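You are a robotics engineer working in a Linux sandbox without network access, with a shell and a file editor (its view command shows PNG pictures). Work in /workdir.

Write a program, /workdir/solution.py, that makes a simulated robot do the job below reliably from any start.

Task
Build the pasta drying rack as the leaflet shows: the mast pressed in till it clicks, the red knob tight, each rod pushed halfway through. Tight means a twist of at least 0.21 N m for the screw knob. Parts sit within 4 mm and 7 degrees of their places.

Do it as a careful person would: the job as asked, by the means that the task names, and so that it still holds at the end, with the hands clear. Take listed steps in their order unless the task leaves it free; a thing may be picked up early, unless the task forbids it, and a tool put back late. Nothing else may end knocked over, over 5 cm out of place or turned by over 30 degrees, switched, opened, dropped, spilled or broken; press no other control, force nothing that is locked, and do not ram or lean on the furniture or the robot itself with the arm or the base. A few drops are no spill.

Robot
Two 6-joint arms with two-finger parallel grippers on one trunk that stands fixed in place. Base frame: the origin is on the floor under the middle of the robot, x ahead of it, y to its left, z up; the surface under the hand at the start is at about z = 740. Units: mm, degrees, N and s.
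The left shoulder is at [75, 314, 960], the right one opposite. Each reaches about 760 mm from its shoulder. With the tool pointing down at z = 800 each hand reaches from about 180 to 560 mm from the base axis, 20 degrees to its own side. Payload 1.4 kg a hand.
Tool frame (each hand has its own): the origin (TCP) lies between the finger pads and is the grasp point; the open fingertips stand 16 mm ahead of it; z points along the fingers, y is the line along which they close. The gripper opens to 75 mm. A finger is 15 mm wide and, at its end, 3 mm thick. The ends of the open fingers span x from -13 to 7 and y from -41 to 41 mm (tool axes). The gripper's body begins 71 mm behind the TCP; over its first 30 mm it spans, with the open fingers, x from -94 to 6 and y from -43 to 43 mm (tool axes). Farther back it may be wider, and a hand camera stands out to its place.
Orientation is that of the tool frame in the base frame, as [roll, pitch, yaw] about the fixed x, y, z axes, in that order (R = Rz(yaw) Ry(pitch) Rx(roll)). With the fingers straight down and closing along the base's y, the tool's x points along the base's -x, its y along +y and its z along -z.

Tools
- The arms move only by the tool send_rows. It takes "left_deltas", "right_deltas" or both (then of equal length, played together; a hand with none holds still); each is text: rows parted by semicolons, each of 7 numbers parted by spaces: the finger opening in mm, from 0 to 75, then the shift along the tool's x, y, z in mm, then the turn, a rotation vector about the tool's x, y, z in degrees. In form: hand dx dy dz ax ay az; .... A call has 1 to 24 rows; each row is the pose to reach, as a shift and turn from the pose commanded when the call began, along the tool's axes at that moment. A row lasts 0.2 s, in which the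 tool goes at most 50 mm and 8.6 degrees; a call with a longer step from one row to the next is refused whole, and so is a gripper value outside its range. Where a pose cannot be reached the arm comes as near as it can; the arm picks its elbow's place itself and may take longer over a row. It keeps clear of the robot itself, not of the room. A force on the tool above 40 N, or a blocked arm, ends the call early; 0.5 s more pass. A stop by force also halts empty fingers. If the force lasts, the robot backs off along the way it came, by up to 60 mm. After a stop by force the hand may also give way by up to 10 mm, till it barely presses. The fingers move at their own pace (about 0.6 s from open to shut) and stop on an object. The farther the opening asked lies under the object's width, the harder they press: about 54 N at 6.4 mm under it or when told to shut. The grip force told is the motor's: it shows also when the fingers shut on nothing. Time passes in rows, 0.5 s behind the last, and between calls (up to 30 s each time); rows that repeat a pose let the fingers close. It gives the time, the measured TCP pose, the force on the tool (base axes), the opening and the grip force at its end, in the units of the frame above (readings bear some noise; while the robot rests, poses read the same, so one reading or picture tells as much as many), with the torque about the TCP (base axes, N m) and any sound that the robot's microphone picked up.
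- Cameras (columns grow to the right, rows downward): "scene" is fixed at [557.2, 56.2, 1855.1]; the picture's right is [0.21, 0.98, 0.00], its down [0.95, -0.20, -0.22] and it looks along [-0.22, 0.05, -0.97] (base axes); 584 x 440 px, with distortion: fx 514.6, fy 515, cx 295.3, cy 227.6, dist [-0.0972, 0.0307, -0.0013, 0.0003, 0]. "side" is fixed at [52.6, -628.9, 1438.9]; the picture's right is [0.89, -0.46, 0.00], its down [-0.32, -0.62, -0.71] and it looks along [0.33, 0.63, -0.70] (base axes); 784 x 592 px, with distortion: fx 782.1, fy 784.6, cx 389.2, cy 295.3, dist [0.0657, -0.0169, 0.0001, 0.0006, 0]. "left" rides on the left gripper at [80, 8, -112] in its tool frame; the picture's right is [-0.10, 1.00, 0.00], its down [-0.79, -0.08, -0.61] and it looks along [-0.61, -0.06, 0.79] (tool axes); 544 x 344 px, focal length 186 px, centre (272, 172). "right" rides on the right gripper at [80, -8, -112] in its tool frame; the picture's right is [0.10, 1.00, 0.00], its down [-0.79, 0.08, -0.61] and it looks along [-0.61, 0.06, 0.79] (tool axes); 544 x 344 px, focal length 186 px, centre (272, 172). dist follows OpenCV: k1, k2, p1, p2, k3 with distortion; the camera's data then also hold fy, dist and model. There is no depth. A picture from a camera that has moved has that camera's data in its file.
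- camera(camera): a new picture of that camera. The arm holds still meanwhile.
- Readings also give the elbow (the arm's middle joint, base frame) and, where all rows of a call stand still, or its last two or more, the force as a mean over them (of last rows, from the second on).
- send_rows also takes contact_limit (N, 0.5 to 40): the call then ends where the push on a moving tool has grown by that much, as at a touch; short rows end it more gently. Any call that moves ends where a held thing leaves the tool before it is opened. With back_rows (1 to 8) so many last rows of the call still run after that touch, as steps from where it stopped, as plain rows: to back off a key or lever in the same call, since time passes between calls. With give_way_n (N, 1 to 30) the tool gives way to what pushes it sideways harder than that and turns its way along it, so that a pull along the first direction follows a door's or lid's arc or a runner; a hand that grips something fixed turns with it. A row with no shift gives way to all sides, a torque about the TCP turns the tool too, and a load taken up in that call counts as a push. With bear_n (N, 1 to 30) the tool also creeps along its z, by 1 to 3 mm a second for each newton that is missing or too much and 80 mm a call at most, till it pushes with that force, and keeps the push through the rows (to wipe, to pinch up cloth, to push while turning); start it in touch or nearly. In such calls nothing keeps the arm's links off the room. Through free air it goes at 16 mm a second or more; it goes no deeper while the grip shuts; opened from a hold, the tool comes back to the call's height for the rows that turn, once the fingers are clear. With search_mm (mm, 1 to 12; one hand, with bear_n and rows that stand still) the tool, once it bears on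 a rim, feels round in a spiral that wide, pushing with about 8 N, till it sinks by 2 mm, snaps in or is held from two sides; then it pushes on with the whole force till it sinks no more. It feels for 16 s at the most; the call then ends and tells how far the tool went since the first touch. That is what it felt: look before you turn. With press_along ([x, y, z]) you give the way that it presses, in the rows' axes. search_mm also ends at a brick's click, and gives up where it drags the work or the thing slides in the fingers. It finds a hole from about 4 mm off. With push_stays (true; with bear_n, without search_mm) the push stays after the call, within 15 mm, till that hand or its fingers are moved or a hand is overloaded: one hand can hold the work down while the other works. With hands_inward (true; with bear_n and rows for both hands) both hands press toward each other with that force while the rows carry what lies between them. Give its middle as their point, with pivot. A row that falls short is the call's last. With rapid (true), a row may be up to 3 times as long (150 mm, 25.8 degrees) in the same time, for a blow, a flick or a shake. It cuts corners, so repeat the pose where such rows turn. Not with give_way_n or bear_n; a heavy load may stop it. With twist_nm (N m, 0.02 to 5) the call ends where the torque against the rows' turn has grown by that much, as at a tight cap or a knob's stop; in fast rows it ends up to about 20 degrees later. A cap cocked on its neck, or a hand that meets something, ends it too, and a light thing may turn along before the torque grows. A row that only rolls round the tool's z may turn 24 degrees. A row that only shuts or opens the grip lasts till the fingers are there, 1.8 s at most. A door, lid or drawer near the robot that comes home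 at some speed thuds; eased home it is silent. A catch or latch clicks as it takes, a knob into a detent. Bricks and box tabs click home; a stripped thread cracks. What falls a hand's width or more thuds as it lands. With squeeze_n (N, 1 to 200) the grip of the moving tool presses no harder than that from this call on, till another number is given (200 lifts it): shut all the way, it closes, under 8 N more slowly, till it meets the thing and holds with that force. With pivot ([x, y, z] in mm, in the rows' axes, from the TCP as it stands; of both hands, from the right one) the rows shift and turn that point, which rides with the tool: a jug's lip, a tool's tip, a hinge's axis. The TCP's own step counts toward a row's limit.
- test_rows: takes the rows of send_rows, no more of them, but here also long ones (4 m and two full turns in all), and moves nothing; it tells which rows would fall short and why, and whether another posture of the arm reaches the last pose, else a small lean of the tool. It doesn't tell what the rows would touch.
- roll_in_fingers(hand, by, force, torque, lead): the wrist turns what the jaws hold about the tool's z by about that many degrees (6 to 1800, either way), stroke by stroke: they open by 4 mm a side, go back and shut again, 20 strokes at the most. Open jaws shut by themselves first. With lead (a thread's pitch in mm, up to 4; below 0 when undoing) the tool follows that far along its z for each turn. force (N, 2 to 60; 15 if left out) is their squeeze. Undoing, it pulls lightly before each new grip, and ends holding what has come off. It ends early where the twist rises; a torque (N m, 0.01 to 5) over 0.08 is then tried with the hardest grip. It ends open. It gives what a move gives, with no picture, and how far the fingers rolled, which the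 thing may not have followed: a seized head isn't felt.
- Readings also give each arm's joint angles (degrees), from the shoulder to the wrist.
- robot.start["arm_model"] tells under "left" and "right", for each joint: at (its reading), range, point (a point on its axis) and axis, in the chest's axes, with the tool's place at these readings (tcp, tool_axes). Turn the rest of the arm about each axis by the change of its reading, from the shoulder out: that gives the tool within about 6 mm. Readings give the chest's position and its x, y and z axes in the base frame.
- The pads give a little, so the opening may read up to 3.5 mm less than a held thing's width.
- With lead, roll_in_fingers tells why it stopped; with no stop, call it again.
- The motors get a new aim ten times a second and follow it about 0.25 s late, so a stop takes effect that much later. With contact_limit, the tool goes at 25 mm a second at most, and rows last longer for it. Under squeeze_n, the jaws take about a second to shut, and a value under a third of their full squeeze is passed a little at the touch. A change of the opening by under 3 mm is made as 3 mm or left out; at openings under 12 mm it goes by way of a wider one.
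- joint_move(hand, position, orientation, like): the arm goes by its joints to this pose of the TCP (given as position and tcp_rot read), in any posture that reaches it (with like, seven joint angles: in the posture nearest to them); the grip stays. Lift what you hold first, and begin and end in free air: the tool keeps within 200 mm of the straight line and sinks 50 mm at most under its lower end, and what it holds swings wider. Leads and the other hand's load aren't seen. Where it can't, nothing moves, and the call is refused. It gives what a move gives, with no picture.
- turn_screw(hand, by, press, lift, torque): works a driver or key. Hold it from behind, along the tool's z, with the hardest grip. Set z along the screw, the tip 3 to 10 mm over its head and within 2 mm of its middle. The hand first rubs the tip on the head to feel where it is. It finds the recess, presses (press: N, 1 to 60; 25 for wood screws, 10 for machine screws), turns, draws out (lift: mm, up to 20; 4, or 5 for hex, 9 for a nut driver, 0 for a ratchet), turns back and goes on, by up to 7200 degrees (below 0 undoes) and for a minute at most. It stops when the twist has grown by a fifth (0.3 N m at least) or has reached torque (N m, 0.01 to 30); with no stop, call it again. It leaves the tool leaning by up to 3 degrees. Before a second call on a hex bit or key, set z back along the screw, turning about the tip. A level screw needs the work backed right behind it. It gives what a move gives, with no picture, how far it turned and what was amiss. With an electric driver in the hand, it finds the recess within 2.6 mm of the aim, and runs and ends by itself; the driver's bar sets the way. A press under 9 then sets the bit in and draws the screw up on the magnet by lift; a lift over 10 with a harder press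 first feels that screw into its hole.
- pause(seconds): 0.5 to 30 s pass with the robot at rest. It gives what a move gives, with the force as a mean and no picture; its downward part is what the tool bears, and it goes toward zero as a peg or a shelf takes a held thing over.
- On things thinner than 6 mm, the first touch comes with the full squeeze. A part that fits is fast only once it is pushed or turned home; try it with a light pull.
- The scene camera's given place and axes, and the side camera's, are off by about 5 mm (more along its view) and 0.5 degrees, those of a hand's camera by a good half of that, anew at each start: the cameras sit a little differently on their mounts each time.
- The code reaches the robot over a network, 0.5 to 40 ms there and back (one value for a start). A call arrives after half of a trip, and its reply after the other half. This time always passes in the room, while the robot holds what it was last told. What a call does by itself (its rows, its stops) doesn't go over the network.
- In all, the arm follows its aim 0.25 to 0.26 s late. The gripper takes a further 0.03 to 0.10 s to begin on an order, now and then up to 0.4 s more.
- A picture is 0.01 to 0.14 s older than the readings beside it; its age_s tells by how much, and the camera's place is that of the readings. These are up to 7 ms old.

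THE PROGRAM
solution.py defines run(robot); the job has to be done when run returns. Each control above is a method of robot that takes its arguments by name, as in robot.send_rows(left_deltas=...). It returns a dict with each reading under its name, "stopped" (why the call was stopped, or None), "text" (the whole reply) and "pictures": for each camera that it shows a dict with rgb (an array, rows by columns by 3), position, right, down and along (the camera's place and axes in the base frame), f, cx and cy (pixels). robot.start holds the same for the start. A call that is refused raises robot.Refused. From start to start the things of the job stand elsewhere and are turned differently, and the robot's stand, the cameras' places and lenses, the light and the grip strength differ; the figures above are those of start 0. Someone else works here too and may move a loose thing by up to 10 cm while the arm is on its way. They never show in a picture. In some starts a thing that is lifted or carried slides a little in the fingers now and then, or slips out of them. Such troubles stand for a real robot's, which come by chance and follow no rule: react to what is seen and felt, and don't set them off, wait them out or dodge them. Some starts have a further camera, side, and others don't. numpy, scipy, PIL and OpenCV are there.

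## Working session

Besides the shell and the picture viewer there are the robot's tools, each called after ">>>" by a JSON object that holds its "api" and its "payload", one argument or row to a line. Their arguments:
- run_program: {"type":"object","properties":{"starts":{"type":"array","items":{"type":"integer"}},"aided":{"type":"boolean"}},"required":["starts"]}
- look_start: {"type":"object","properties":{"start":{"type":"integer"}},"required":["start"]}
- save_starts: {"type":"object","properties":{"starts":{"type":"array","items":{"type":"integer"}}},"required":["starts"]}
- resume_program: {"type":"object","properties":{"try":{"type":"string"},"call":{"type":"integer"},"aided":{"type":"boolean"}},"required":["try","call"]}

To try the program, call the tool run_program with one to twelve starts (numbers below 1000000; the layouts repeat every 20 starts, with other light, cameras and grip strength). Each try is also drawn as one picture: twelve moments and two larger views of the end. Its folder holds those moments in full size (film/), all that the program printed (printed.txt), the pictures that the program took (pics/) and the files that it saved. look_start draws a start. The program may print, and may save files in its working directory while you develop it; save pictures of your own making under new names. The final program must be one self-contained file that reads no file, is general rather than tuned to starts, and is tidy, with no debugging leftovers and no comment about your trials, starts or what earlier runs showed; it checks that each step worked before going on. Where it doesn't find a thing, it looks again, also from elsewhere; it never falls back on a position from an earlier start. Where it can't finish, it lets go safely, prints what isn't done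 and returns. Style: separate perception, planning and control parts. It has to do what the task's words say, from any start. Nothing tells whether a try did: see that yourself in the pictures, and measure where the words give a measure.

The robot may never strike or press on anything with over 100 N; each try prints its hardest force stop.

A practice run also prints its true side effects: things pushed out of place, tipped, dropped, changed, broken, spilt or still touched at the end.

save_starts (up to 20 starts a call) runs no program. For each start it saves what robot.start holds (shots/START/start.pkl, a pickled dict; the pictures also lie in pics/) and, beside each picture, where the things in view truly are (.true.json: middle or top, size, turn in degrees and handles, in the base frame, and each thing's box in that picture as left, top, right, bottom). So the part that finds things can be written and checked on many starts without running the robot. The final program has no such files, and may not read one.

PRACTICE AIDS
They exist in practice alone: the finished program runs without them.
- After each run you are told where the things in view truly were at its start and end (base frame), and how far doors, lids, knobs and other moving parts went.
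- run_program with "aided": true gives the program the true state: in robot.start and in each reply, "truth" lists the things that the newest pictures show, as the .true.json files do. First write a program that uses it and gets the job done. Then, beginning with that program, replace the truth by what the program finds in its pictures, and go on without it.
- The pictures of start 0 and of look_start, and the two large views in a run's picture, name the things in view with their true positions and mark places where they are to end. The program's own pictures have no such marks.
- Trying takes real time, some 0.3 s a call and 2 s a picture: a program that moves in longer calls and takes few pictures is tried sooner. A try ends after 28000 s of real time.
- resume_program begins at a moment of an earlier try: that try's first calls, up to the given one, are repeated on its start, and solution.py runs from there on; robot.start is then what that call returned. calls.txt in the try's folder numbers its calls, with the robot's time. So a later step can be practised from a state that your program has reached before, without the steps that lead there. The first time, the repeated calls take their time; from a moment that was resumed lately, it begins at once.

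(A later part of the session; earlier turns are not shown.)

```bash
cd /workdir && cat src/i_bench.py src/e_finder.py
```

```text
# =====================================================================================
# Perception: keeping track of the table and of the parts
# =====================================================================================

GRIPPED_SIGMA = np.array([0.8, 0.3, 0.8, 0.4, 1.2, 0.4])
SLID_SIGMA = np.array([5, 0.3, 5, 0.4, 6, 0.4])


def sees(found, *bodies, least=10):
    """Whether some picture shows the bodies where they are thought to be."""
    return any(share > 0.6 and count >= least for share, count in (edges.support(*bodies) for edges in found))


class Bench:
    """What is known of the table and the parts, kept up to date from pictures."""

    def __init__(self, rig):
        self.rig, self.estimator = rig, rig.estimator
        self.table = self.leaflet = self.rest = None
        self.parts, self.lies, self.astray = [], {}, set()

    @property
    def fittings(self):
        return [body for body in (self.leaflet, self.rest) if body]

    @property
    def known(self):
        return [part for part in self.parts if not any(part is lost or part.rides_on(lost) for lost in self.astray)]

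    @property
    def missing(self):
        """The kinds of the parts that have to be sought."""
        found = collections.Counter(part.kind for part in self.parts if part not in self.astray)
        return list((collections.Counter(KIT) - found).elements())

    def loose(self, kind):
        return [part for part in self.lies if part.kind == kind]

    def with_riders(self, base):
        return [base] + [part for part in self.parts if part.rides_on(base)]

    @property
    def rack(self):
        """The foot and all that is on it; nothing if the foot has to be sought."""
        return [part for foot in self.loose("foot") for part in self.with_riders(foot)]

    def room(self, arm, without=(), other_arm=True, also=()):
        other = self.rig.other(arm)
        bodies = [part for part in self.parts if part not in (arm.held, *without) and (other_arm or part is not other.held)]
        bodies += [STAND, *furniture(self.table), *self.fittings, *also]
        return Room(arm.hand, bodies + arm_bodies(other.hand) * other_arm)

    def rooms(self):
        """Each arm's room, with the other arm out of the way."""
        return [self.room(arm, other_arm=False) for arm in self.rig.arms.values()]

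    def lay(self, part, lie, pose, sigma=LYING_SIGMA):
        """From now on the part lies on the table, at about the pose."""
        middle, axes = place(pose, part.shape.middle), pose[:3, :3] @ lie.pose[:3, :3].T
        pose = lie.at(*middle[:2], heading(axes[:, 0]))
        self.estimator.restart(part, pose, sigma, axes=shift(*middle))
        self.lies[part] = lie
        self.astray.discard(part)

    def unsettle(self, part, distance, angle):
        """A lying part may have slid and turned by about so much."""
        self.estimator.loosen(part, (distance, distance, 0, 0, 0, angle), shift(*part.middle))

    def jolt(self, distance, angle):
        """The rack may have been pushed by about so much."""
        for foot in self.loose("foot"):
            self.unsettle(foot, distance, angle)

    def lose(self, part):
        """The part is not where it was thought to be. It stays there as an obstacle till it is found."""
        self.estimator.hand_over(part, None)
        self.lies.pop(part, None)
        self.astray.add(part)

    def _fit(self, pictures, unsure=(), guide=0, gone=0.0):
        """Fits all that is known to the pictures. The unsure bodies are first sought widely in the guiding picture."""
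        estimator, bodies = self.estimator, self.known
        others = bodies + self.fittings[:1]
        for picture in pictures:
            blurs = {body: estimator.vagueness(picture, body) for body in bodies if body not in unsure}
            vague = [body for body, blur in blurs.items() if blur > 2.5]
            if 2 * len(vague) > np.count_nonzero(list(blurs.values())):
                gone = gone + estimator.scatter(picture, vague, others, (7, 4, 2.5, 1.5), caution=0.001)
        if unsure:
            gone = gone + estimator.scatter(pictures[guide], list(unsure), others)
        return estimator.fit(pictures, bodies, others, gone=gone)

    def _fit_with_rack(self, pictures, unsure):
        """Like _fit. Where the rack fits badly, it is also tried whether it has been pushed away."""
        memory, found, rack = self.estimator.remember(), self._fit(pictures, unsure), self.rack
        if not rack or rack[0] in unsure or not any(share < 0.65 and count > 30 for share, count in (edges.support(*rack) for edges in found)):
            return found

        def pushed(guide):
            self.estimator.recall(memory)
            if guide is None:
                return self._fit(pictures, unsure)
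            self.jolt(5, 5)
            return self._fit(pictures, [*unsure, *rack], guide)

        worths = {None: evidence(found, rack) + 10, **{guide: evidence(pushed(guide), rack) for guide in range(len(pictures))}}
        note('  rack pushed?', np.array(list(worths.values())))  # dev
        return pushed(max(worths, key=worths.get))

    def observe_held(self, part, pictures):
        """Like observe, for a part that may have slid or swung between the fingers."""
        estimator, hand, memory, trials = self.estimator, part.parent, self.estimator.remember(), []
        swings = (10, -10) if part.shape.size.max() < 50 else ()
        for guide, swing in [(None, 0), *((k, 0) for k in range(len(pictures))), *((0, swing) for swing in swings)]:
            estimator.recall(memory)
            part.offset = shift(0, 0, 10) @ rot_y(swing) @ shift(0, 0, -10) @ part.offset
            estimator.loosen(part, GRIPPED_SIGMA if guide is None else SLID_SIGMA, hand.pose)
            found = self._fit(pictures, [] if guide is None else [part], guide)
            trials.append((evidence(found, [part]), part.offset))
        (usual, at_rest), (best, offset) = trials[0], max(trials, key=lambda trial: trial[0])
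        moved = np.linalg.norm(place(offset, part.shape.corners) - place(at_rest, part.shape.corners), axis=1).max()
        note('  trials', np.array([trial[0] for trial in trials]), moved)  # dev
        estimator.recall(memory)
        if best > usual + 2.5 and moved > 1.5:
            part.offset = offset
            estimator.loosen(part, SLID_SIGMA / 2, hand.pose)
        else:
            estimator.loosen(part, GRIPPED_SIGMA, hand.pose)
        return self.observe(pictures=pictures)

    def observe(self, *names, pictures=None, unsure=()):
        """Takes pictures and fits all that is known to them. Gives the edges of those that fit; loses parts that don't."""
        pictures = pictures or [self.rig.picture(name) for name in names]
        estimator = self.estimator
        while pictures and self.known:
            memory = estimator.remember()
            found = self._fit_with_rack(pictures, unsure)
            for edges in found:  # dev
                show(edges, estimator)  # dev
            poor = [edges for edges in found if len(edges) and edges.support()[0] < 0.45]
            strays = {part for edges in found if edges not in poor for part in self.lies if edges.belies(part)}
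            if not poor and not strays:
                return found
            note('poor', len(poor), 'strays', [p.kind for p in strays])  # dev
            estimator.recall(memory)
            pictures = [edges.picture for edges in found if edges not in poor]
            for part in strays:
                self.lose(part)
            unsure = [body for body in unsure if body in self.known]
        return []

    def foresee(self, arm, angles, joint, postures, cameras):
        """For each posture of the other arm: how unsure the cameras would leave the part of a joint, with the arm at angles."""
        estimator, watcher, doubts = self.estimator, self.rig.other(arm), []
        bodies = [body for body in self.known if np.linalg.norm(body.middle[:2] - joint.base.middle[:2]) < 200 or body is joint.part]

        def imagine(one, posture, names):
            estimator.fade(one.hand, 90)
            one.hand.set_motors(one.hand.motors_for(posture))
            for name in names:
                estimator.foreseen(self.rig.screened(self.rig.blanks[name]), bodies, self.known)

        present = estimator.remember()
        estimator.loosen(joint.part, GRIPPED_SIGMA * 2, arm.hand.pose)
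        imagine(arm, angles, [arm.side])
        ready = estimator.remember()
        for posture in postures:
            imagine(watcher, posture, cameras)
            variances = np.diag(self.doubt(joint))
            doubts.append(np.sqrt(variances @ (1, 1, 0.1, 0.2, 0.2, 0.2 * (joint.part.kind not in ROUND))))
            estimator.recall(ready)
        estimator.recall(present)
        return np.array(doubts)

    def doubt(self, joint):
        """The covariance of the part's nose as seen from the base part, in the part's axes."""
        return self.estimator.doubt(joint.part, joint.base, joint.part.pose @ shift(*joint.nose))

    def _seek_rack(self, picture, foot):
        """Tries the foot, with all that rides on it, where it was and at places round about."""
        estimator, rack, start = self.estimator, self.with_riders(foot), foot.pose
        memory, best = estimator.remember(), (0.75, None)
        for x, y, yaw in [(0, 0, 0), *itertools.product((0, -60, 60), (0, -60, 60), (0, -25, 25))]:
            self.lay(foot, table_lie("foot"), shift(x, y, 0) @ start @ rot_z(yaw), LYING_SIGMA * (3, 3, 1, 1, 1, 1))
            gone = estimator.scatter(picture, [foot], rack, (10, 6, 4)) + estimator.scatter(picture, rack, self.known)
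            share, count = estimator.fit([picture], rack, self.known, gone=gone)[0].support()
            best = max(best, (share * (count > 80), foot.pose), key=lambda trial: trial[0])
            estimator.recall(memory)
            if best[0] > 0.88:
                break
        self.lose(foot)
        if best[1] is not None:
            self.lay(foot, table_lie("foot"), best[1])
            self._fit([picture])
            note('found the rack', foot.middle, best[0])  # dev

    def search(self, picture, window=WHOLE_TABLE, any_lie=False):
        """Looks for the missing parts in a picture, and fits those that it finds."""
        for foot in [part for part in self.astray if len(self.with_riders(part)) > 1]:
            self._seek_rack(picture, foot)
        known, fresh = self.known + self.fittings, []
        for body, lie in find_parts(picture, self.missing, known, window, any_lie):
            part = min((part for part in self.astray if part.kind == body.kind), default=body,
                       key=lambda part: np.linalg.norm(part.middle - body.middle))
            if part is body:
                self.parts.append(part)
            turns = [body.pose @ rot_z(yaw) for yaw in (range(0, 360, 90) if part.kind == "foot" else (0,))]
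            self.lay(part, lie, max(turns, key=lambda pose: pose[:3, 0] @ part.pose[:3, 0]), LYING_SIGMA * (3, 3, 1, 1, 1, 1))
            fresh.append(part)
            note('found', part.kind, part.middle, lie.usual)  # dev
        if fresh:
            show(self.estimator.fit([picture], fresh, known + fresh, (3, 2))[0], self.estimator)  # dev only
            self.estimator.fit([picture], fresh, known + fresh, (3, 2))  # final only
        rods = [rod for rod in self.loose("rod") if self.lies[rod].usual]
        if len(rods) == KIT.count("rod"):
            middle = np.mean([rod.middle for rod in rods], axis=0)
            self.rest = Body("rod rest", shift(*middle[:2], TABLE_Z) @ rot_z(heading(rods[0].pose[:3, 2]) + 90))

    def map_table(self, picture):
        """Notes the table's edges and the leaflet."""
        view = TopView(picture, [])
        span = view.table_span()
        if span is not None:
            self.table = span if self.table is None else np.array([np.minimum(self.table[0], span[0]),
                                                                   np.maximum(self.table[1], span[1])])
            self.leaflet = view.leaflet(self.table) or self.leaflet


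# =====================================================================================
# Perception: finding parts that lie on the table
# =====================================================================================

CELL = 3.0
WHOLE_TABLE = (90.0, -850.0), (1080.0, 850.0)
LYING_SIGMA = np.array([6, 6, 0.15, 0.1, 0.1, 8])


@functools.cache
def probes(lie):
    """Points round a lying part's footprint (less the mast's steel stud), just inside and just outside it: (sector, point, xy)."""
    half = int(lie.size[:2].max() / 2) + 12
    footprint = np.zeros((2 * half + 1, 2 * half + 1), np.uint8)
    for solid in SHAPES[lie.kind].solids[:-1 if lie.kind == "mast" else None]:
        corners = np.round(place(lie.pose, solid.corners)[:, :2] + half).astype(np.int32)
        cv2.fillConvexPoly(footprint, cv2.convexHull(corners), 1)
    rings = []
    for image, gap in ((footprint, 3.5), (1 - footprint, 5.0)):
        ring = np.argwhere(np.abs(cv2.distanceTransform(image, cv2.DIST_L2, 5) - gap - 0.5) <= 0.5)[:, ::-1] - half
        length, width = lie.size[:2] / 2
        at_end = np.abs(ring[:, 0]) - length > np.abs(ring[:, 1]) - width - 1
        quarter = 2 + (ring[:, 0] > 0) + 2 * (ring[:, 1] > 0)
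        sector = np.where(at_end, ring[:, 0] > 0, quarter)
        if lie.kind == "mast":
            sector = np.where((ring[:, 0] < ring[:, 0].min() + 9) | (ring[:, 0] > ring[:, 0].max() - 9), ring[:, 0] > 0, quarter)
        members = [ring[sector == k] for k in range(6)]
        members = [m[np.argsort(np.arctan2(*(m - m.mean(0) * 0.5).T))] for m in members]
        rings.append(np.array([m[((np.arange(6) + 0.5) * len(m) / 6).astype(int)] for m in members]))
    return rings


class TopView:
    """A picture laid flat at several heights over a part of the table, less what known things hide."""

    def __init__(self, picture, known, window=WHOLE_TABLE):
        self.picture, self.known, self.origin = picture, list(known), np.array(window[0])
        self.grid = np.stack(np.meshgrid(*(np.arange(low, high, CELL) for low, high in zip(*window)), indexing="ij"), -1)
        coarse = np.stack(np.meshgrid(*(np.arange(1.0, size, 3) for size in picture.size)), -1)
        eye, spots = picture.pose[:3, 3], picture.on_plane(coarse, TABLE_Z)
        spots = eye + unit(spots - eye) * np.minimum(np.linalg.norm(spots - eye, axis=1), 2500)[:, None]
        small = [body for body in known if body.kind != "leaflet"]
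        masks = hidden(eye, spots, picture.screens + [b for b in known if b.kind == "leaflet"], 3), hidden(eye, spots, small, 1)
        self.screened, self.taken = (cv2.resize(mask.reshape(coarse.shape[:2]).astype(np.float32), tuple(picture.size))
                                     for mask in masks)
        self._pixels = {}

    def flat(self, image, height):
        if height not in self._pixels:
            pixels, inside = self.picture.project(np.dstack([self.grid, np.full(self.grid.shape[:2], height)]))
            self._pixels[height] = np.where(inside[..., None], pixels, -9).astype(np.float32)
        return cv2.remap(image, self._pixels[height], None, cv2.INTER_LINEAR)

    def mat(self):
        return self.flat(self.picture.likeness(MAT) * (1 - self.screened), TABLE_Z)

    def table_span(self):
        """The least and the greatest x and y of the largest stretch of table top; None if there is none."""
        mat = cv2.morphologyEx((self.mat() > 0.6).astype(np.uint8), cv2.MORPH_OPEN, np.ones((7, 7)))
        labels = cv2.connectedComponents(cv2.dilate(mat | (self.flat(self.screened, TABLE_Z) > 0.5), np.ones((9, 9))))[1]
        if not mat.any():
            return None
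        cells = np.argwhere(mat & (labels == np.bincount(labels[mat > 0]).argmax()))
        return self.origin + CELL * np.percentile(cells, (0.05, 99.95), axis=0)

    def leaflet(self, table):
        """The leaflet, by its white sheet with the table top before it and beside it; None if it doesn't show."""
        mat, paper = (self.picture.likeness(material) * (1 - self.screened) for material in (MAT, MARBLE))
        pad, across = 100, np.linspace(-200, 200, 21)
        floor, sheet = np.pad(self.flat(mat - paper, TABLE_Z), pad), np.pad(self.flat(paper - mat, TABLE_Z + 10), pad)
        cells = np.argwhere((np.roll(floor, 3, 0) > 0.4) & (np.roll(sheet, -4, 0) > 0.3))
        ahead = self.origin[0] + CELL * (cells[:, 0] - pad)
        cells = cells[(table[0, 0] + 200 < ahead) & (ahead < table[1, 0] - 90)]
        best = 0.9, None
        for yaw in np.arange(-30, 31, 1.5) if len(cells) else ():
            def mean(image, forward, aside):
                spots = np.stack(np.broadcast_arrays(forward, aside), -1) @ rot_z(yaw)[:2, :2].T
                return image[tuple((cells[:, None] + np.round(spots / CELL).astype(int)).transpose(2, 0, 1))].mean(1)
            score = mean(floor, -7, across) + mean(sheet, 13, across) + 0.3 * mean(floor, 8, np.array([-240, -224, 224, 240]))
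            if score.max() > best[0]:
                best = score.max(), shift(*self.origin + CELL * (cells[score.argmax()] - pad), TABLE_Z) @ rot_z(yaw)
        return None if best[1] is None else Body("leaflet", best[1] @ rot_y(30))

    def candidates(self, lie, count):
        """The places and turns at which the lie fits the colours best: (score, x, y, yaw)."""
        like = self.picture.likeness(SHAPES[lie.kind].material) * (1 - self.screened) * (1 - self.taken)
        low, middle, high = (self.flat(like, height) for height in lie.heights)
        unseen = 1 - self.flat(1 - self.screened, lie.heights[1])
        inside = cv2.GaussianBlur(middle, (0, 0), 0.4) + 0.3 * unseen
        outside = np.minimum(low, high) + 0.15 * unseen
        likely = cv2.dilate(middle, np.ones((7, 7) if lie.size[1] > 20 and lie.size[2] > 10 else (3, 3))) > 0.5
        likely &= cv2.blur(self.mat(), (int(lie.size[1] / CELL) + 25,) * 2) > 0.08
        cells = np.argwhere(likely)
        if not len(cells):
            return []
        pad = int(lie.size[:2].max() / CELL)
        inside, outside = np.pad(inside, pad), np.pad(outside, pad)
        strides = np.array([inside.shape[1], 1])
        index, inside, outside = (cells + pad) @ strides, inside.ravel(), outside.ravel()
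        best, best_yaw = np.zeros(len(cells)), np.zeros(len(cells))
        for yaw in np.arange(0, max(lie.period, 1), min(15, 540 / lie.size[0])):
            within, without = (np.round(ring @ rot_z(yaw)[:2, :2].T / CELL).astype(int) @ strides for ring in probes(lie))
            hopeful = np.flatnonzero(inside[index[:, None] + within[:, 3]].mean(1) > 0.45)
            at = index[hopeful, None, None]
            sectors = inside[at + within].mean(2) - outside[at + without].mean(2)
            score = 0.65 * sectors.mean(1) + 0.35 * sectors.min(1)
            better = score > best[hopeful]
            best[hopeful[better]], best_yaw[hopeful[better]] = score[better], yaw
        found, places = [], self.origin + cells * CELL
        while len(found) < count and best.max() > 0.52:
            k = best.argmax()
            found.append((best[k], *places[k], best_yaw[k]))
            off = np.abs((places - places[k]) @ rot_z(best_yaw[k])[:2, :2])
            best[(off < lie.size[:2] / 2 + 8).all(1)] = 0
        return found

    def check(self, lie, pose):
        """Fits one candidate to the edges. Gives it, and how well its edges were found."""
        estimator, body = Estimator(), Body(lie.kind, pose)
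        estimator.restart(body, pose, LYING_SIGMA, axes=shift(*body.middle))
        picture = self.picture.frozen()
        reach = int(np.clip(5 * picture.focal[0] / np.linalg.norm(body.middle - picture.pose[:3, 3]), 3, 8))
        edges = estimator.fit([picture], [body], self.known, (reach, 2))[0]
        share, count = edges.support()
        whole = Edges(picture.bare(), [body]).outline.sum()
        holes = edges.misses(0.7)[1][edges.inner] > 0.06
        share *= min(1, count / max(0.6 * whole, 8))
        return body.at(body.pose), share, holes.mean() if len(holes) > 3 else 0.8, self._filling(body)

    def _filling(self, body):
        """How well the body's colour fills its outline and how far the table top shows round it."""
        picture, eye = self.picture, self.picture.pose[:3, 3]
        corners = picture.project(place(body.pose, body.shape.corners))[0]
        low, high = np.maximum(corners.min(0) - 6, 0), np.minimum(corners.max(0) + 6, picture.size)
        if (high - low).min() < 3:
            return 0.0
        stride = max(1.0, np.sqrt(np.prod(high - low) / 4000))
        pixels = np.stack(np.meshgrid(*(np.arange(a, b, stride) for a, b in zip(low, high))), -1)
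        covered = hidden(eye, eye + 3000 * unit(picture.rays(pixels)), [body], 0).reshape(pixels.shape[:2]).astype(np.uint8)
        near, far = (cv2.dilate(covered, np.ones((n, n))) for n in (3, 7))
        plain = 1 - np.maximum(lookup(self.screened, pixels), lookup(self.taken, pixels))
        alike, mat = (lookup(picture.likeness(material), pixels) for material in (body.shape.material, MAT))
        holed = np.maximum(alike, 0.8 * (1 - mat) * ramp(lookup(picture.light, pixels), 4.2, 3.8))
        shares = [(like * area * plain).sum() / ((area * plain).sum() + 1)
                  for like, area in ((holed, covered), (np.maximum(mat, 0.5 * (1 - alike)), far - near))]
        return shares[0] * shares[1]


def overlap(a, b):
    """Whether two bodies take up the same room."""
    for one, other in ((a, b), (b, a)):
        points = np.vstack([solid.middle + (solid.corners - solid.middle) * share for solid in one.shape.solids
                            for share in np.linspace(0, 0.9, 10)])
        points = place(inverse(other.pose) @ one.pose, points)
        if min(solid.clearance(points).min() for solid in other.shape.solids) < -3:
            return True
    return False


def find_parts(picture, kinds, known, window=WHOLE_TABLE, any_lie=False):
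    """Finds as many as it can of the kinds, which may repeat. Gives (body, lie) for each."""
    kinds, found = list(kinds), []
    while kinds:
        view, offers = TopView(picture, known + [body for body, _ in found], window), []
        for lie in LIES:
            if lie.kind in kinds and (lie.usual or any_lie):
                for score, *spot in view.candidates(lie, kinds.count(lie.kind) + 1):
                    body, share, holes, filling = view.check(lie, lie.at(*spot))
                    note('   offer', lie.kind, lie.usual, body.middle, np.array([score, share, holes, filling]), level=2)  # dev
                    if share > 0.8 and holes > 0.72 and filling > 0.55:
                        offers.append((score + share + filling + 0.3 * holes + 0.05 * lie.usual, body, lie))
        before = len(found)
        for _, body, lie in sorted(offers, key=lambda offer: -offer[0]):
            if body.kind in kinds and not any(overlap(body, other) for other in known + [b for b, _ in found]):
                kinds.remove(body.kind)
                found.append((body, lie))
        if len(found) == before:
            break
    return found
```

```bash
cd /workdir && cat src/b_parts.py && cat sub.py && cat tmp/q1.py && cat tmp/e31.py && cat tmp/dryall.sh && cat tmp/dry.py
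```

```text
# =====================================================================================
# The parts: each has its origin in the middle of its bottom face and z along its axis
# =====================================================================================

WOOD, BROWN, RED, MARBLE, STEEL, BLACK, MAT = range(7)
TABLE_Z = 740.0


class Shape:
    """Solids, for hiding and for clearance, and edge samples, for fitting to pictures.

    A sample is a point on the core line of a rounded edge, with the line's direction, the rounding's
    radius and the normals of the two faces that meet. The limb of a cylinder has side = 1 or -1.
    """

    def __init__(self, material):
        self.material = material
        self.solids = []
        self._rows = []

    def _sample(self, point, along, radius, face_a, face_b, side=0, inner=False, material=None):
        self._rows.append([*point, *along, *face_a, *face_b, radius, side, inner,
                           self.material if material is None else material])

    def add_box(self, x, y, z, roundings=(0.5, 0.5, 0.5), top=True, bottom=True):
        self.solids.append(box(x, y, z))
        span = np.array([x, y, z], float)
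        for k, rounding in enumerate(roundings):
            i, j = (k + 1) % 3, (k + 2) % 3
            length = span[k, 1] - span[k, 0] - 4
            count = int(np.clip(length / 3, 2, 24))
            for end_i, end_j in itertools.product((0, 1), repeat=2):
                a, b = np.eye(3)[i] * (2 * end_i - 1), np.eye(3)[j] * (2 * end_j - 1)
                if (a[2] + b[2] > 0 and not top) or (a[2] + b[2] < 0 and not bottom):
                    continue
                for n in range(count):
                    point = np.zeros(3)
                    point[[i, j, k]] = span[i, end_i], span[j, end_j], span[k, 0] + 2 + length * (n + 0.5) / count
                    self._sample(point - rounding * (a + b), np.eye(3)[k], rounding, a, b)
        return self

    def add_drum(self, radius, z, rounding=0.6, count=32, top=True, bottom=True, material=None):
        self.solids.append(drum(radius, z))
        steps = int(np.clip((z[1] - z[0] - 3) / 3, 1, 50))
        for n, side in itertools.product(range(steps), (1, -1)):
            height = z[0] + 1.5 + (z[1] - z[0] - 3) * (n + 0.5) / steps
            self._sample((0, 0, height), EZ, radius, EX, EX, side, material=material)
        for height, up, wanted in ((z[0], -EZ, bottom), (z[1], EZ, top)):
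            for a in np.radians(np.arange(count) * 360 / count) if wanted else ():
                out = np.array([np.cos(a), np.sin(a), 0])
                self._sample(out * (radius - rounding) + EZ * height - up * rounding, cross(EZ, out), rounding, out, up,
                             material=material)
        return self

    def add_solid(self, solid):
        self.solids.append(solid)
        return self

    def add_square_hole(self, width, height, up):
        for out, n in itertools.product((EX, EY, -EX, -EY), np.linspace(-0.32, 0.32, 4)):
            along = cross(EZ, out)
            self._sample((out / 2 + along * n) * width + EZ * height, along, 0, up, -out, inner=True)
        return self

    def add_round_hole(self, middle, radius, normal, count=12):
        u = unit(cross(normal, (0.6, 0.0, 0.8)))
        for a in np.radians(np.arange(count) * 360 / count):
            out = u * np.cos(a) + cross(normal, u) * np.sin(a)
            self._sample(np.asarray(middle) + out * radius, cross(normal, out), 0, normal, -out, inner=True)
        return self

    def done(self):
        rows = np.array(self._rows, float).reshape(-1, 16)
        self.point, self.along, self.face_a, self.face_b = (rows[:, k:k + 3] for k in (0, 3, 6, 9))
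        self.radius, self.side = rows[:, 12], rows[:, 13]
        self.inner, self.materials = rows[:, 14] > 0, rows[:, 15].astype(int)
        self.corners = np.vstack([solid.corners for solid in self.solids])
        self.middle = (self.corners.min(0) + self.corners.max(0)) / 2
        self.size = np.ptp(self.corners, axis=0)
        return self


def both(half):
    return -half, half


BLOCK_HEIGHT, SPACER_HEIGHT, COLLAR_HEIGHT, KNOB_HEIGHT, FOOT_HEIGHT = 24.0, 26.0, 9.0, 26.0, 30.0
BLOCK_LENGTH = {"short block": 84.0, "medium block": 112.0, "long block": 140.0}
TENON, SHOULDER, SHAFT_TOP, MAST_LENGTH = 18.5, 168.5, 291.5, 317.0
ROD_LENGTH, ROD_HOLE_INSET = 260.0, 14.0


def block_shape(length):
    shape = Shape(WOOD).add_box(both(length / 2), both(18), (0, BLOCK_HEIGHT))
    shape.add_square_hole(17.5, BLOCK_HEIGHT, EZ).add_square_hole(17.5, 0, -EZ)
    for end, side in itertools.product((1, -1), repeat=2):
        shape.add_round_hole((end * (length / 2 - ROD_HOLE_INSET), side * 18, BLOCK_HEIGHT / 2), 5.7, side * EY)
    return shape.done()


SHAPES = {name: block_shape(length) for name, length in BLOCK_LENGTH.items()}
SHAPES.update({
    "foot": Shape(MARBLE).add_box(both(70), both(70), (0, FOOT_HEIGHT), (1.5, 1.5, 1.5))
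    .add_square_hole(23, FOOT_HEIGHT, EZ).done(),
    "mast": Shape(WOOD).add_box(both(10.2), both(10.2), (0, TENON), (2, 2, 0.5), top=False)
    .add_box(both(14), both(14), (TENON, SHOULDER)).add_box(both(8.2), both(8.2), (SHOULDER, SHAFT_TOP), (2.8, 2.8, 0.5), bottom=False)
    .add_drum(3.4, (SHAFT_TOP, MAST_LENGTH), 1.2, count=8, bottom=False, material=STEEL).done(),
    "spacer": Shape(BROWN).add_box(both(14), both(14), (0, SPACER_HEIGHT))
    .add_square_hole(17.5, SPACER_HEIGHT, EZ).add_square_hole(17.5, 0, -EZ).done(),
    "collar": Shape(BROWN).add_drum(20, (0, COLLAR_HEIGHT), count=40)
    .add_round_hole((0, 0, COLLAR_HEIGHT), 4.4, EZ).add_round_hole((0, 0, 0), 4.4, -EZ).done(),
    "knob": Shape(RED).add_drum(9.8, (0, 7.8), top=False).add_drum(15.8, (7.8, 21), top=False)
    .add_drum(15.8, (18, KNOB_HEIGHT), 5.8, bottom=False).done(),
    "rod": Shape(WOOD).add_drum(5, (0, ROD_LENGTH), 1.0, count=10).done(),
    "rod rest": Shape(BROWN).add_box(both(108), (72, 88), (0, 12)).add_box(both(108), (-88, -72), (0, 12))
    .add_box(both(8), both(72), (0, 4)).done(),
    "leaflet": Shape(MARBLE).add_box((0, 2), both(212), (0, 300))
    .add_solid(Solid([(x, y, z) for x, z in ((3, 2), (3, 260), (164, 95)) for y in both(210)])).done(),
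})
WEIGHTS = {"mast": 1.05, "short block": 0.4, "medium block": 0.55, "long block": 0.7, "spacer": 0.08, "collar": 0.07,
           "knob": 0.2, "rod": 0.13}
ROUND = ("collar", "knob", "rod")
KIT = ["foot", "mast", *BLOCK_LENGTH, "spacer", "spacer", "collar", "knob"] + ["rod"] * 6


class Lie:
    """A way for a part to lie: its pose from the place on the table under its middle."""

    def __init__(self, kind, tipped=(0, 0, 0), period=180.0, lift=0.0, usual=True):
        corners = place(turn(tipped), SHAPES[kind].corners)
        low, high = corners.min(0), corners.max(0)
        self.kind, self.period, self.usual, self.lift, self.size = kind, period, usual, lift, high - low
        self.pose = shift(*-(low + high)[:2] / 2, lift - low[2]) @ turn(tipped)
        self.heights = TABLE_Z + lift + self.size[2] * np.array([0, 0.5, 1])

    def at(self, x, y, yaw):
        return shift(x, y, TABLE_Z) @ rot_z(yaw) @ self.pose


LIES = [Lie("foot", period=90), Lie("mast", (0, 90, 0), 360), Lie("rod", (0, 90, 0), lift=12),
        Lie("spacer", period=90), Lie("collar", period=0), Lie("knob", period=0),
        *(Lie(kind) for kind in BLOCK_LENGTH), *(Lie(kind, (90, 0, 0), usual=False) for kind in BLOCK_LENGTH),
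        Lie("rod", (0, 90, 0), usual=False), Lie("spacer", (0, 90, 0), usual=False),
        Lie("knob", (0, 180, 0), 0, usual=False), Lie("knob", (0, 90, 0), 360, usual=False)]


class Body(Frame):
    """A shape at a pose."""

    def __init__(self, kind, offset, parent=None, shape=None):
        super().__init__(offset, parent)
        self.kind, self.shape = kind, shape or SHAPES[kind]

    @property
    def middle(self):
        return place(self.pose, self.shape.middle)

    def at(self, pose):
        return Body(self.kind, pose, shape=self.shape)
def sub(f,a,b,n=1):
    f='/workdir/'+(f if '/' in f or f.endswith('.py') else [x for x in __import__('glob').glob('src/%s_*.py'%f,root_dir='/workdir')][0])
    s=open(f).read(); assert a in s,(f,a); open(f,'w').write(s.replace(a,b,n))
def between(f,a,b,new):
    f='/workdir/'+(f if '/' in f or f.endswith('.py') else [x for x in __import__('glob').glob('src/%s_*.py'%f,root_dir='/workdir')][0])
    s=open(f).read(); i=s.index(a); k=s.index(b,i+1) if b else len(s); open(f,'w').write(s[:i]+new+s[k:])
from dev import *
r=Replay('027_start67'); Dev.n=r.first-1 if False else 0
Dev.level=2
j=Job(r)
import os; os.chdir('/workdir/tmp')
class Stop(BaseException): pass
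f=j.fitter; f.bench.map_table(f.rig.picture("scene", r.start["pictures"]["scene"]))
f.look_round(first=True,thorough=False)
def main(robot):
    j = Job(robot); j.do()
    k = int(os.getcwd().split('start')[-1])
    if k % 2 and getattr(j, 'done', 0) == 19:
        joint = j.rods[k // 2 % 6]; note('TEST recentre', k // 2 % 6)
        try: j.fitter.recentre(joint)
        except Setback as e: note('SETBACK test', e)
        j.fitter.stand_down()
#!/bin/bash
# usage: dryall.sh starts...   -> tmp/dry_out.txt
cd /workdir; rm -f tmp/dry_?.txt; a=(); b=(); i=0; for s in "$@"; do if (( i++ % 2 )); then b+=($s); else a+=($s); fi; done
./py tmp/dry.py ${a[@]} > tmp/dry_a.txt 2>&1 & ./py tmp/dry.py ${b[@]} > tmp/dry_b.txt 2>&1; wait
cat tmp/dry_a.txt tmp/dry_b.txt > tmp/dry_out.txt
python3 - <<'P'
import re
for blk in re.split(r'\n(?=\d+ cpu)',open('/workdir/tmp/dry_out.txt').read()):
    head=blk.split(' ',3)[:3]; items=re.split(r'\|',blk)
    low=[i.strip() for i in items if re.search(r' -([3-9]\d|2[5-9])\b',i) and i.strip().startswith(('take','->'))]
    odd=[re.sub(r'\s+',' ',i)[:150] for i in items if any(w in i for w in ('SETBACK','DRAG','!limit','Traceback','MISSING'))]
    print(*head,'OK' if 'is built' in blk else 'FAIL','sets',blk.count('SET '),low,odd)
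P
# kinematic dry run of the whole job on true places: finds planning failures
from dev import *
import time, traceback
Dev.pics=False; Dev.level=0; G['save_state']=lambda *a,**k:None
VERB=os.environ.get('V')
def dry(s,stop=99):
    st,j,tr=shot(s); w=j.fitter; b=w.bench; out=[]; T=time.process_time()
    for a in w.arms: a.hand.set_motors(a.hand.motors_for(FOLDED+((60 if a.side=='left' else -60),0,0,0,0,0)))
    st2=shot(s)[1].fitter; st2.bench.map_table(st2.rig.picture('scene',st['pictures']['scene'])); b.table,b.leaflet=st2.bench.table,st2.bench.leaflet
    if s%20 in (1,7): b.leaflet=Body('leaflet',shift(575,-80,740)@rot_y(30))
    things=[]
    for f in glob.glob(f'/workdir/shots/{s}/pics/*.true.json'):
        d=json.load(open(f))
        for t in truth_bodies(d['things'] if isinstance(d,dict) else d):
            if not any(np.linalg.norm(t.middle-u.middle)<5 for u in things): things.append(t)
    for t in things:
        b.parts.append(t); b.lay(t,[l for l in LIES if l.kind==t.kind][0],t.pose if t.kind not in('mast','rod') else t.pose)
        if t.kind in ('mast','rod'): pass
    rods=b.loose('rod'); mid=np.mean([r.middle for r in rods],0); b.rest=Body('rod rest',shift(*mid[:2],TABLE_Z)@rot_z(heading(rods[0].pose[:3,2])+90))
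    if b.missing: out.append('MISSING %s'%b.missing)
    def say(*a): 
        out.append(' '.join('%.0f'%x if isinstance(x,float) else str(x) for x in a))
        if VERB: print('   ',out[-1],flush=True)
    def follow(a,wp,*x,**k):
        wp=np.array(wp).reshape(-1,6)
        if np.isnan(wp).any(): raise Setback('out of reach (nan)')
        if a.hand.leeway(wp).min()<-0.5: say('!limit',[f.name for f in traceback.extract_stack()[-4:-1]],a.hand.leeway(wp).min())
        a.hand.set_motors(a.hand.motors_for(wp[-1])); a.hand.set_motors(a.hand.motors_for(wp[-1])); a.hand.opening=a.opening or a.hand.opening
    Arm.follow=follow; Arm.slacken=lambda a:None; Arm.trim=lambda a,p,*x,**k: follow(a,[a.hand.angles_for(p)])
    def opening(a,o): a.opening=o; a.hand.opening=o or 30
    Arm.set_opening=opening
    def close_on(w,a,tool,width,name): follow(a,[a.hand.angles_for(tool)]); a.opening=0; a.hand.opening=width
    Worker.close_on=close_on; Worker.confirm=lambda *a:True; Worker.inspect=lambda *a:True; Worker.survey=lambda *a:None; Worker.look_round=lambda w,*a,**k:[w.park(a) for a in w.arms if not a.held]
    Bench.observe=lambda *a,**k:[]; Bench.foresee=lambda b,arm,angles,joint,p,c:np.arange(len(p))*1.0+1
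    def nt(*a,level=1):
        if a[0]=='take': say('take',a[1][:6],a[2][0],a[3])
        elif a[0]=='approach': say('->',a[2][0],a[3],'stop%.0f'%a[5] if a[5]>1 else '')
        elif a[0]=='goal': say('goal',a[1].round(),a[2],'from',a[4][:2].round(),a[5],a[6],a[7] and '%.0f %s'%a[7])
        elif a[0]=='set down': say('SET',a[3][:2].round())
        elif a[0]=='stroke': say('stroke',a[1][0],a[3],a[4][0]-a[4][1])
        elif str(a[0]).startswith('SETBACK'): say('\n   ',*a)
    G['note']=nt
    def press(w,a,joint): w.advance(a,joint,5); w.release(a,joint)
    G['sees']=lambda *a,**k:True; Bench.lose=lambda *a:None
    Fitter.press=press; Fitter.draw_tight=lambda *a:0.5; Fitter.run_down=lambda w,a,knob,s: setattr(knob,'offset',shift(0,0,-1)@knob.offset) or True
    if not hasattr(Worker,'drag0'): Worker.drag0=Worker.drag
    Worker.drag=lambda w,p,d:(say('DRAG',p.kind,p.middle[:2].round(),d.way[:2].round(),d.score,d.force),w.drag0(p,d))
    G['TRIES']=2; G['print']=lambda *a:say('\n   ',*a)
    if stop<99:
        steps=list(j.steps())[:stop]; j.steps=lambda: steps
    try: j.do()
    except Exception: say(traceback.format_exc())
    print(s,"cpu %.0f"%(time.process_time()-T),"|".join(out).replace('| ->','->'),flush=True)
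    return j
if __name__=='__main__':
    for s in map(int,sys.argv[1:]): dry(s)
```

```bash
cd /workdir && ls runs | tail -30 | tr '\n' ' '; echo; grep -h "grip width" runs/02[5-7]_*/log.txt | awk '{w=$NF; o=$(NF-1); k=int(w+0.5); n[k]++; if(!(k in lo)||o<lo[k])lo[k]=o; if(o>hi[k])hi[k]=o} END{for(k in n)print k,n[k],lo[k],hi[k]}'; grep -h -o "heard[^,}]*" runs/02[5-7]_*/log.txt | sort | uniq -c | sort -rn | head; for r in runs/027_*; do echo $r $(awk '/approach/{if(k)printf "%s:%d ",k,n; k=substr($3,1,3); n=0} /stuck at/{n++} END{printf "%s:%d",k,n}' $r/log.txt); done; sed -n 1,60p harness.py
```

```text
015_start0 016_start0 017_start0 018_start0 019_start0 020_start0 021_start0 022_start0 025_start0 025_start1 025_start2 025_start3 025_start4 025_start5 026_start1 026_start11 026_start16 026_start5 027_start66 027_start67 027_start68 027_start69 027_start70 027_start71 027_start72 027_start73 027_start74 027_start75 027_start76 027_start77 
10 83 8.20 8.80
28 76 25.10 27.80
32 17 30.40 31.10
36 58 35.00 35.90
40 16 37.60 38.80
     18 heard: snap ['stopped'
     18 heard'
runs/027_start66 app:0 app:0 app:0 app:0 app:0 app:0 app:0 app:0 app:0 app:0 app:0 app:0 app:0 app:0
runs/027_start67 app:0 app:0 app:0 app:0
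runs/027_start68 app:0 app:0 app:0 app:0 app:9 app:4 app:9 app:9
runs/027_start69 app:0 app:0 app:0 app:0 app:0 app:0 app:0 app:0 app:0 app:0 app:0 app:0 app:0 app:0
runs/027_start70 app:0 app:0 app:0 app:0 app:0 app:0 app:0 app:0 app:0 app:0 app:0 app:0 app:0 app:0
runs/027_start71 app:0 app:0 app:0 app:0 app:0 app:0 app:0 app:0 app:0 app:1 app:0 app:0 app:0 app:0
runs/027_start72 app:0 app:0 app:0 app:0 app:0 app:0 app:0 app:0 app:0 app:0 app:0 app:0 app:0 app:0 app:0 app:0
runs/027_start73 app:0 app:0 app:0 app:0 app:0 app:0 app:0 app:0 app:0 app:0 app:0 app:7 app:0 app:0 app:0
runs/027_start74 app:0 !!:0 app:0
runs/027_start75 app:0 app:0 app:0 app:0 app:0 app:0 app:0 app:0 app:0 app:0 app:0 app:0 app:0 app:0
runs/027_start76 app:1 app:0 app:0 app:0 app:0 app:0 app:0 app:0 app:0 app:0 app:0 app:2 app:0 app:2
runs/027_start77 app:0 app:0 app:0 app:0 app:0 app:0 app:0 app:0 app:0 app:0 app:0 app:5 app:0 app:0


# ---- development harness (not part of the final program) ----
import builtins, pickle, traceback, time, os, io, sys
np.set_printoptions(precision=2, suppress=True, linewidth=220, formatter={'float': lambda v: '%.2f' % v})
class _Dev:
    log = None; robot = None; calls = None; first = 0; traces = []; level = 1; pics = True; snaps = True; n = 0; t = 0; start = None
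def note(*a, level=1):
    if level <= _Dev.level:
        builtins.print('%4d %6.1f' % (_Dev.n, _Dev.t), *[('%.2f' % v if isinstance(v, float) else str(v).replace('np.float64', '')) for v in a], file=_Dev.log or sys.stdout, flush=True)
def show(edges, estimator):
    p = edges.picture; name = getattr(p, 'tag', 'x')
    if len(edges):
        note('  pic', name, 'sup %.2f/%d' % edges.support(), ' '.join('%s:%.2f/%d' % (b.kind[:5], *edges.support(b)) for b in edges.bodies if edges.support(b)[1] > 5 and edges.support(b)[0] < .8))
    if _Dev.pics:
        s = 2; im = cv2.resize((255 * (p.rgb / 255) ** 0.75).astype(np.uint8)[:, :, ::-1], None, fx=s, fy=s, interpolation=cv2.INTER_CUBIC)
        if len(edges):
            trust = edges.misses(0.7)[1]
            for u, o, w in zip(p.project(edges.points())[0], edges.outline, trust):
                cv2.circle(im, tuple(np.round(((u + 0.5) * s - 0.5) * 16).astype(int)), 12, (0, 0, 255) if o and w < .1 else (0, 255, 255) if o else (255, 0, 255), -1, cv2.LINE_AA, 4)
        os.makedirs('fit', exist_ok=True); cv2.imwrite('fit/%s.jpg' % name, im, [1, 88])
def trace(arm, start, wanted, free):
    _Dev.traces.append((_Dev.n, arm.side, start, wanted, arm.hand.motors, arm.aim, arm.ways, free, arm.held and arm.held.kind, arm.carrying(arm.hand.angles)))
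class _Robot:
    def __init__(s, robot): s.r = robot; s.start = robot.start; s.Refused = robot.Refused
    def __getattr__(s, name):
        def call(**k):
            o = getattr(s.r, name)(**k); _Dev.n += 1; _Dev.t = o.get('t', _Dev.t); pickle.dump((name, k, o), _Dev.calls); _Dev.first = _Dev.first or _Dev.n
            if o.get('stopped') or 'short' in o['text']: note('!!', ' | '.join(l for l in o['text'].split('\n') if 'stop' in l or 'short' in l))
            for l in o['text'].split('\n'):
                if any(w in l for w in ('sound', 'heard', 'click', 'thud', 'crack')): note('SOUND', l, [k for k in o if not k.startswith(('left', 'right', 'chest'))])
            return o
        return call
_picture = Rig.picture
def _tagged(self, name, data=None):
    p = _picture(self, name, data); p.tag = '%04d_%s' % (_Dev.n, name); return p
Rig.picture = _tagged
def _shared():
    return {**{'shape' + k: v for k, v in SHAPES.items()}, **{'lie%d' % k: v for k, v in enumerate(LIES)}, 'stand': STAND}
def save_state(job, name, quiet=False):
    ids = {id(v): k for k, v in _shared().items()}
    class P(pickle.Pickler):
        def persistent_id(s, o):
            if isinstance(o, _Robot) or type(o).__name__ == 'Replay': return 'robot'
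            if isinstance(o, type) and globals().get(o.__name__) is o: return 'class:' + o.__name__
            return ids.get(id(o))
    os.makedirs('st', exist_ok=True)
    with open(('st/%s.pkl' if quiet else 'state_%s.pkl') % name, 'wb') as f: P(f).dump((job, _Dev.n))
    if not quiet: note('STATE', name, 'call', _Dev.n)
def load_state(path, robot):
    table = {**_shared(), 'robot': robot}
    class U(pickle.Unpickler):
        def persistent_load(s, k): return globals()[k[6:]] if k.startswith('class:') else table[k]
    job, _Dev.n = U(open(path, 'rb')).load(); return job
def _snap(cls, name):
    inner = getattr(cls, name)
    def outer(self, *a, **k):
        if _Dev.log and _Dev.snaps: save_state((self, name, a, k), '%04d_%s' % (_Dev.n, name), True)
        return inner(self, *a, **k)
    setattr(cls, name, outer)
```

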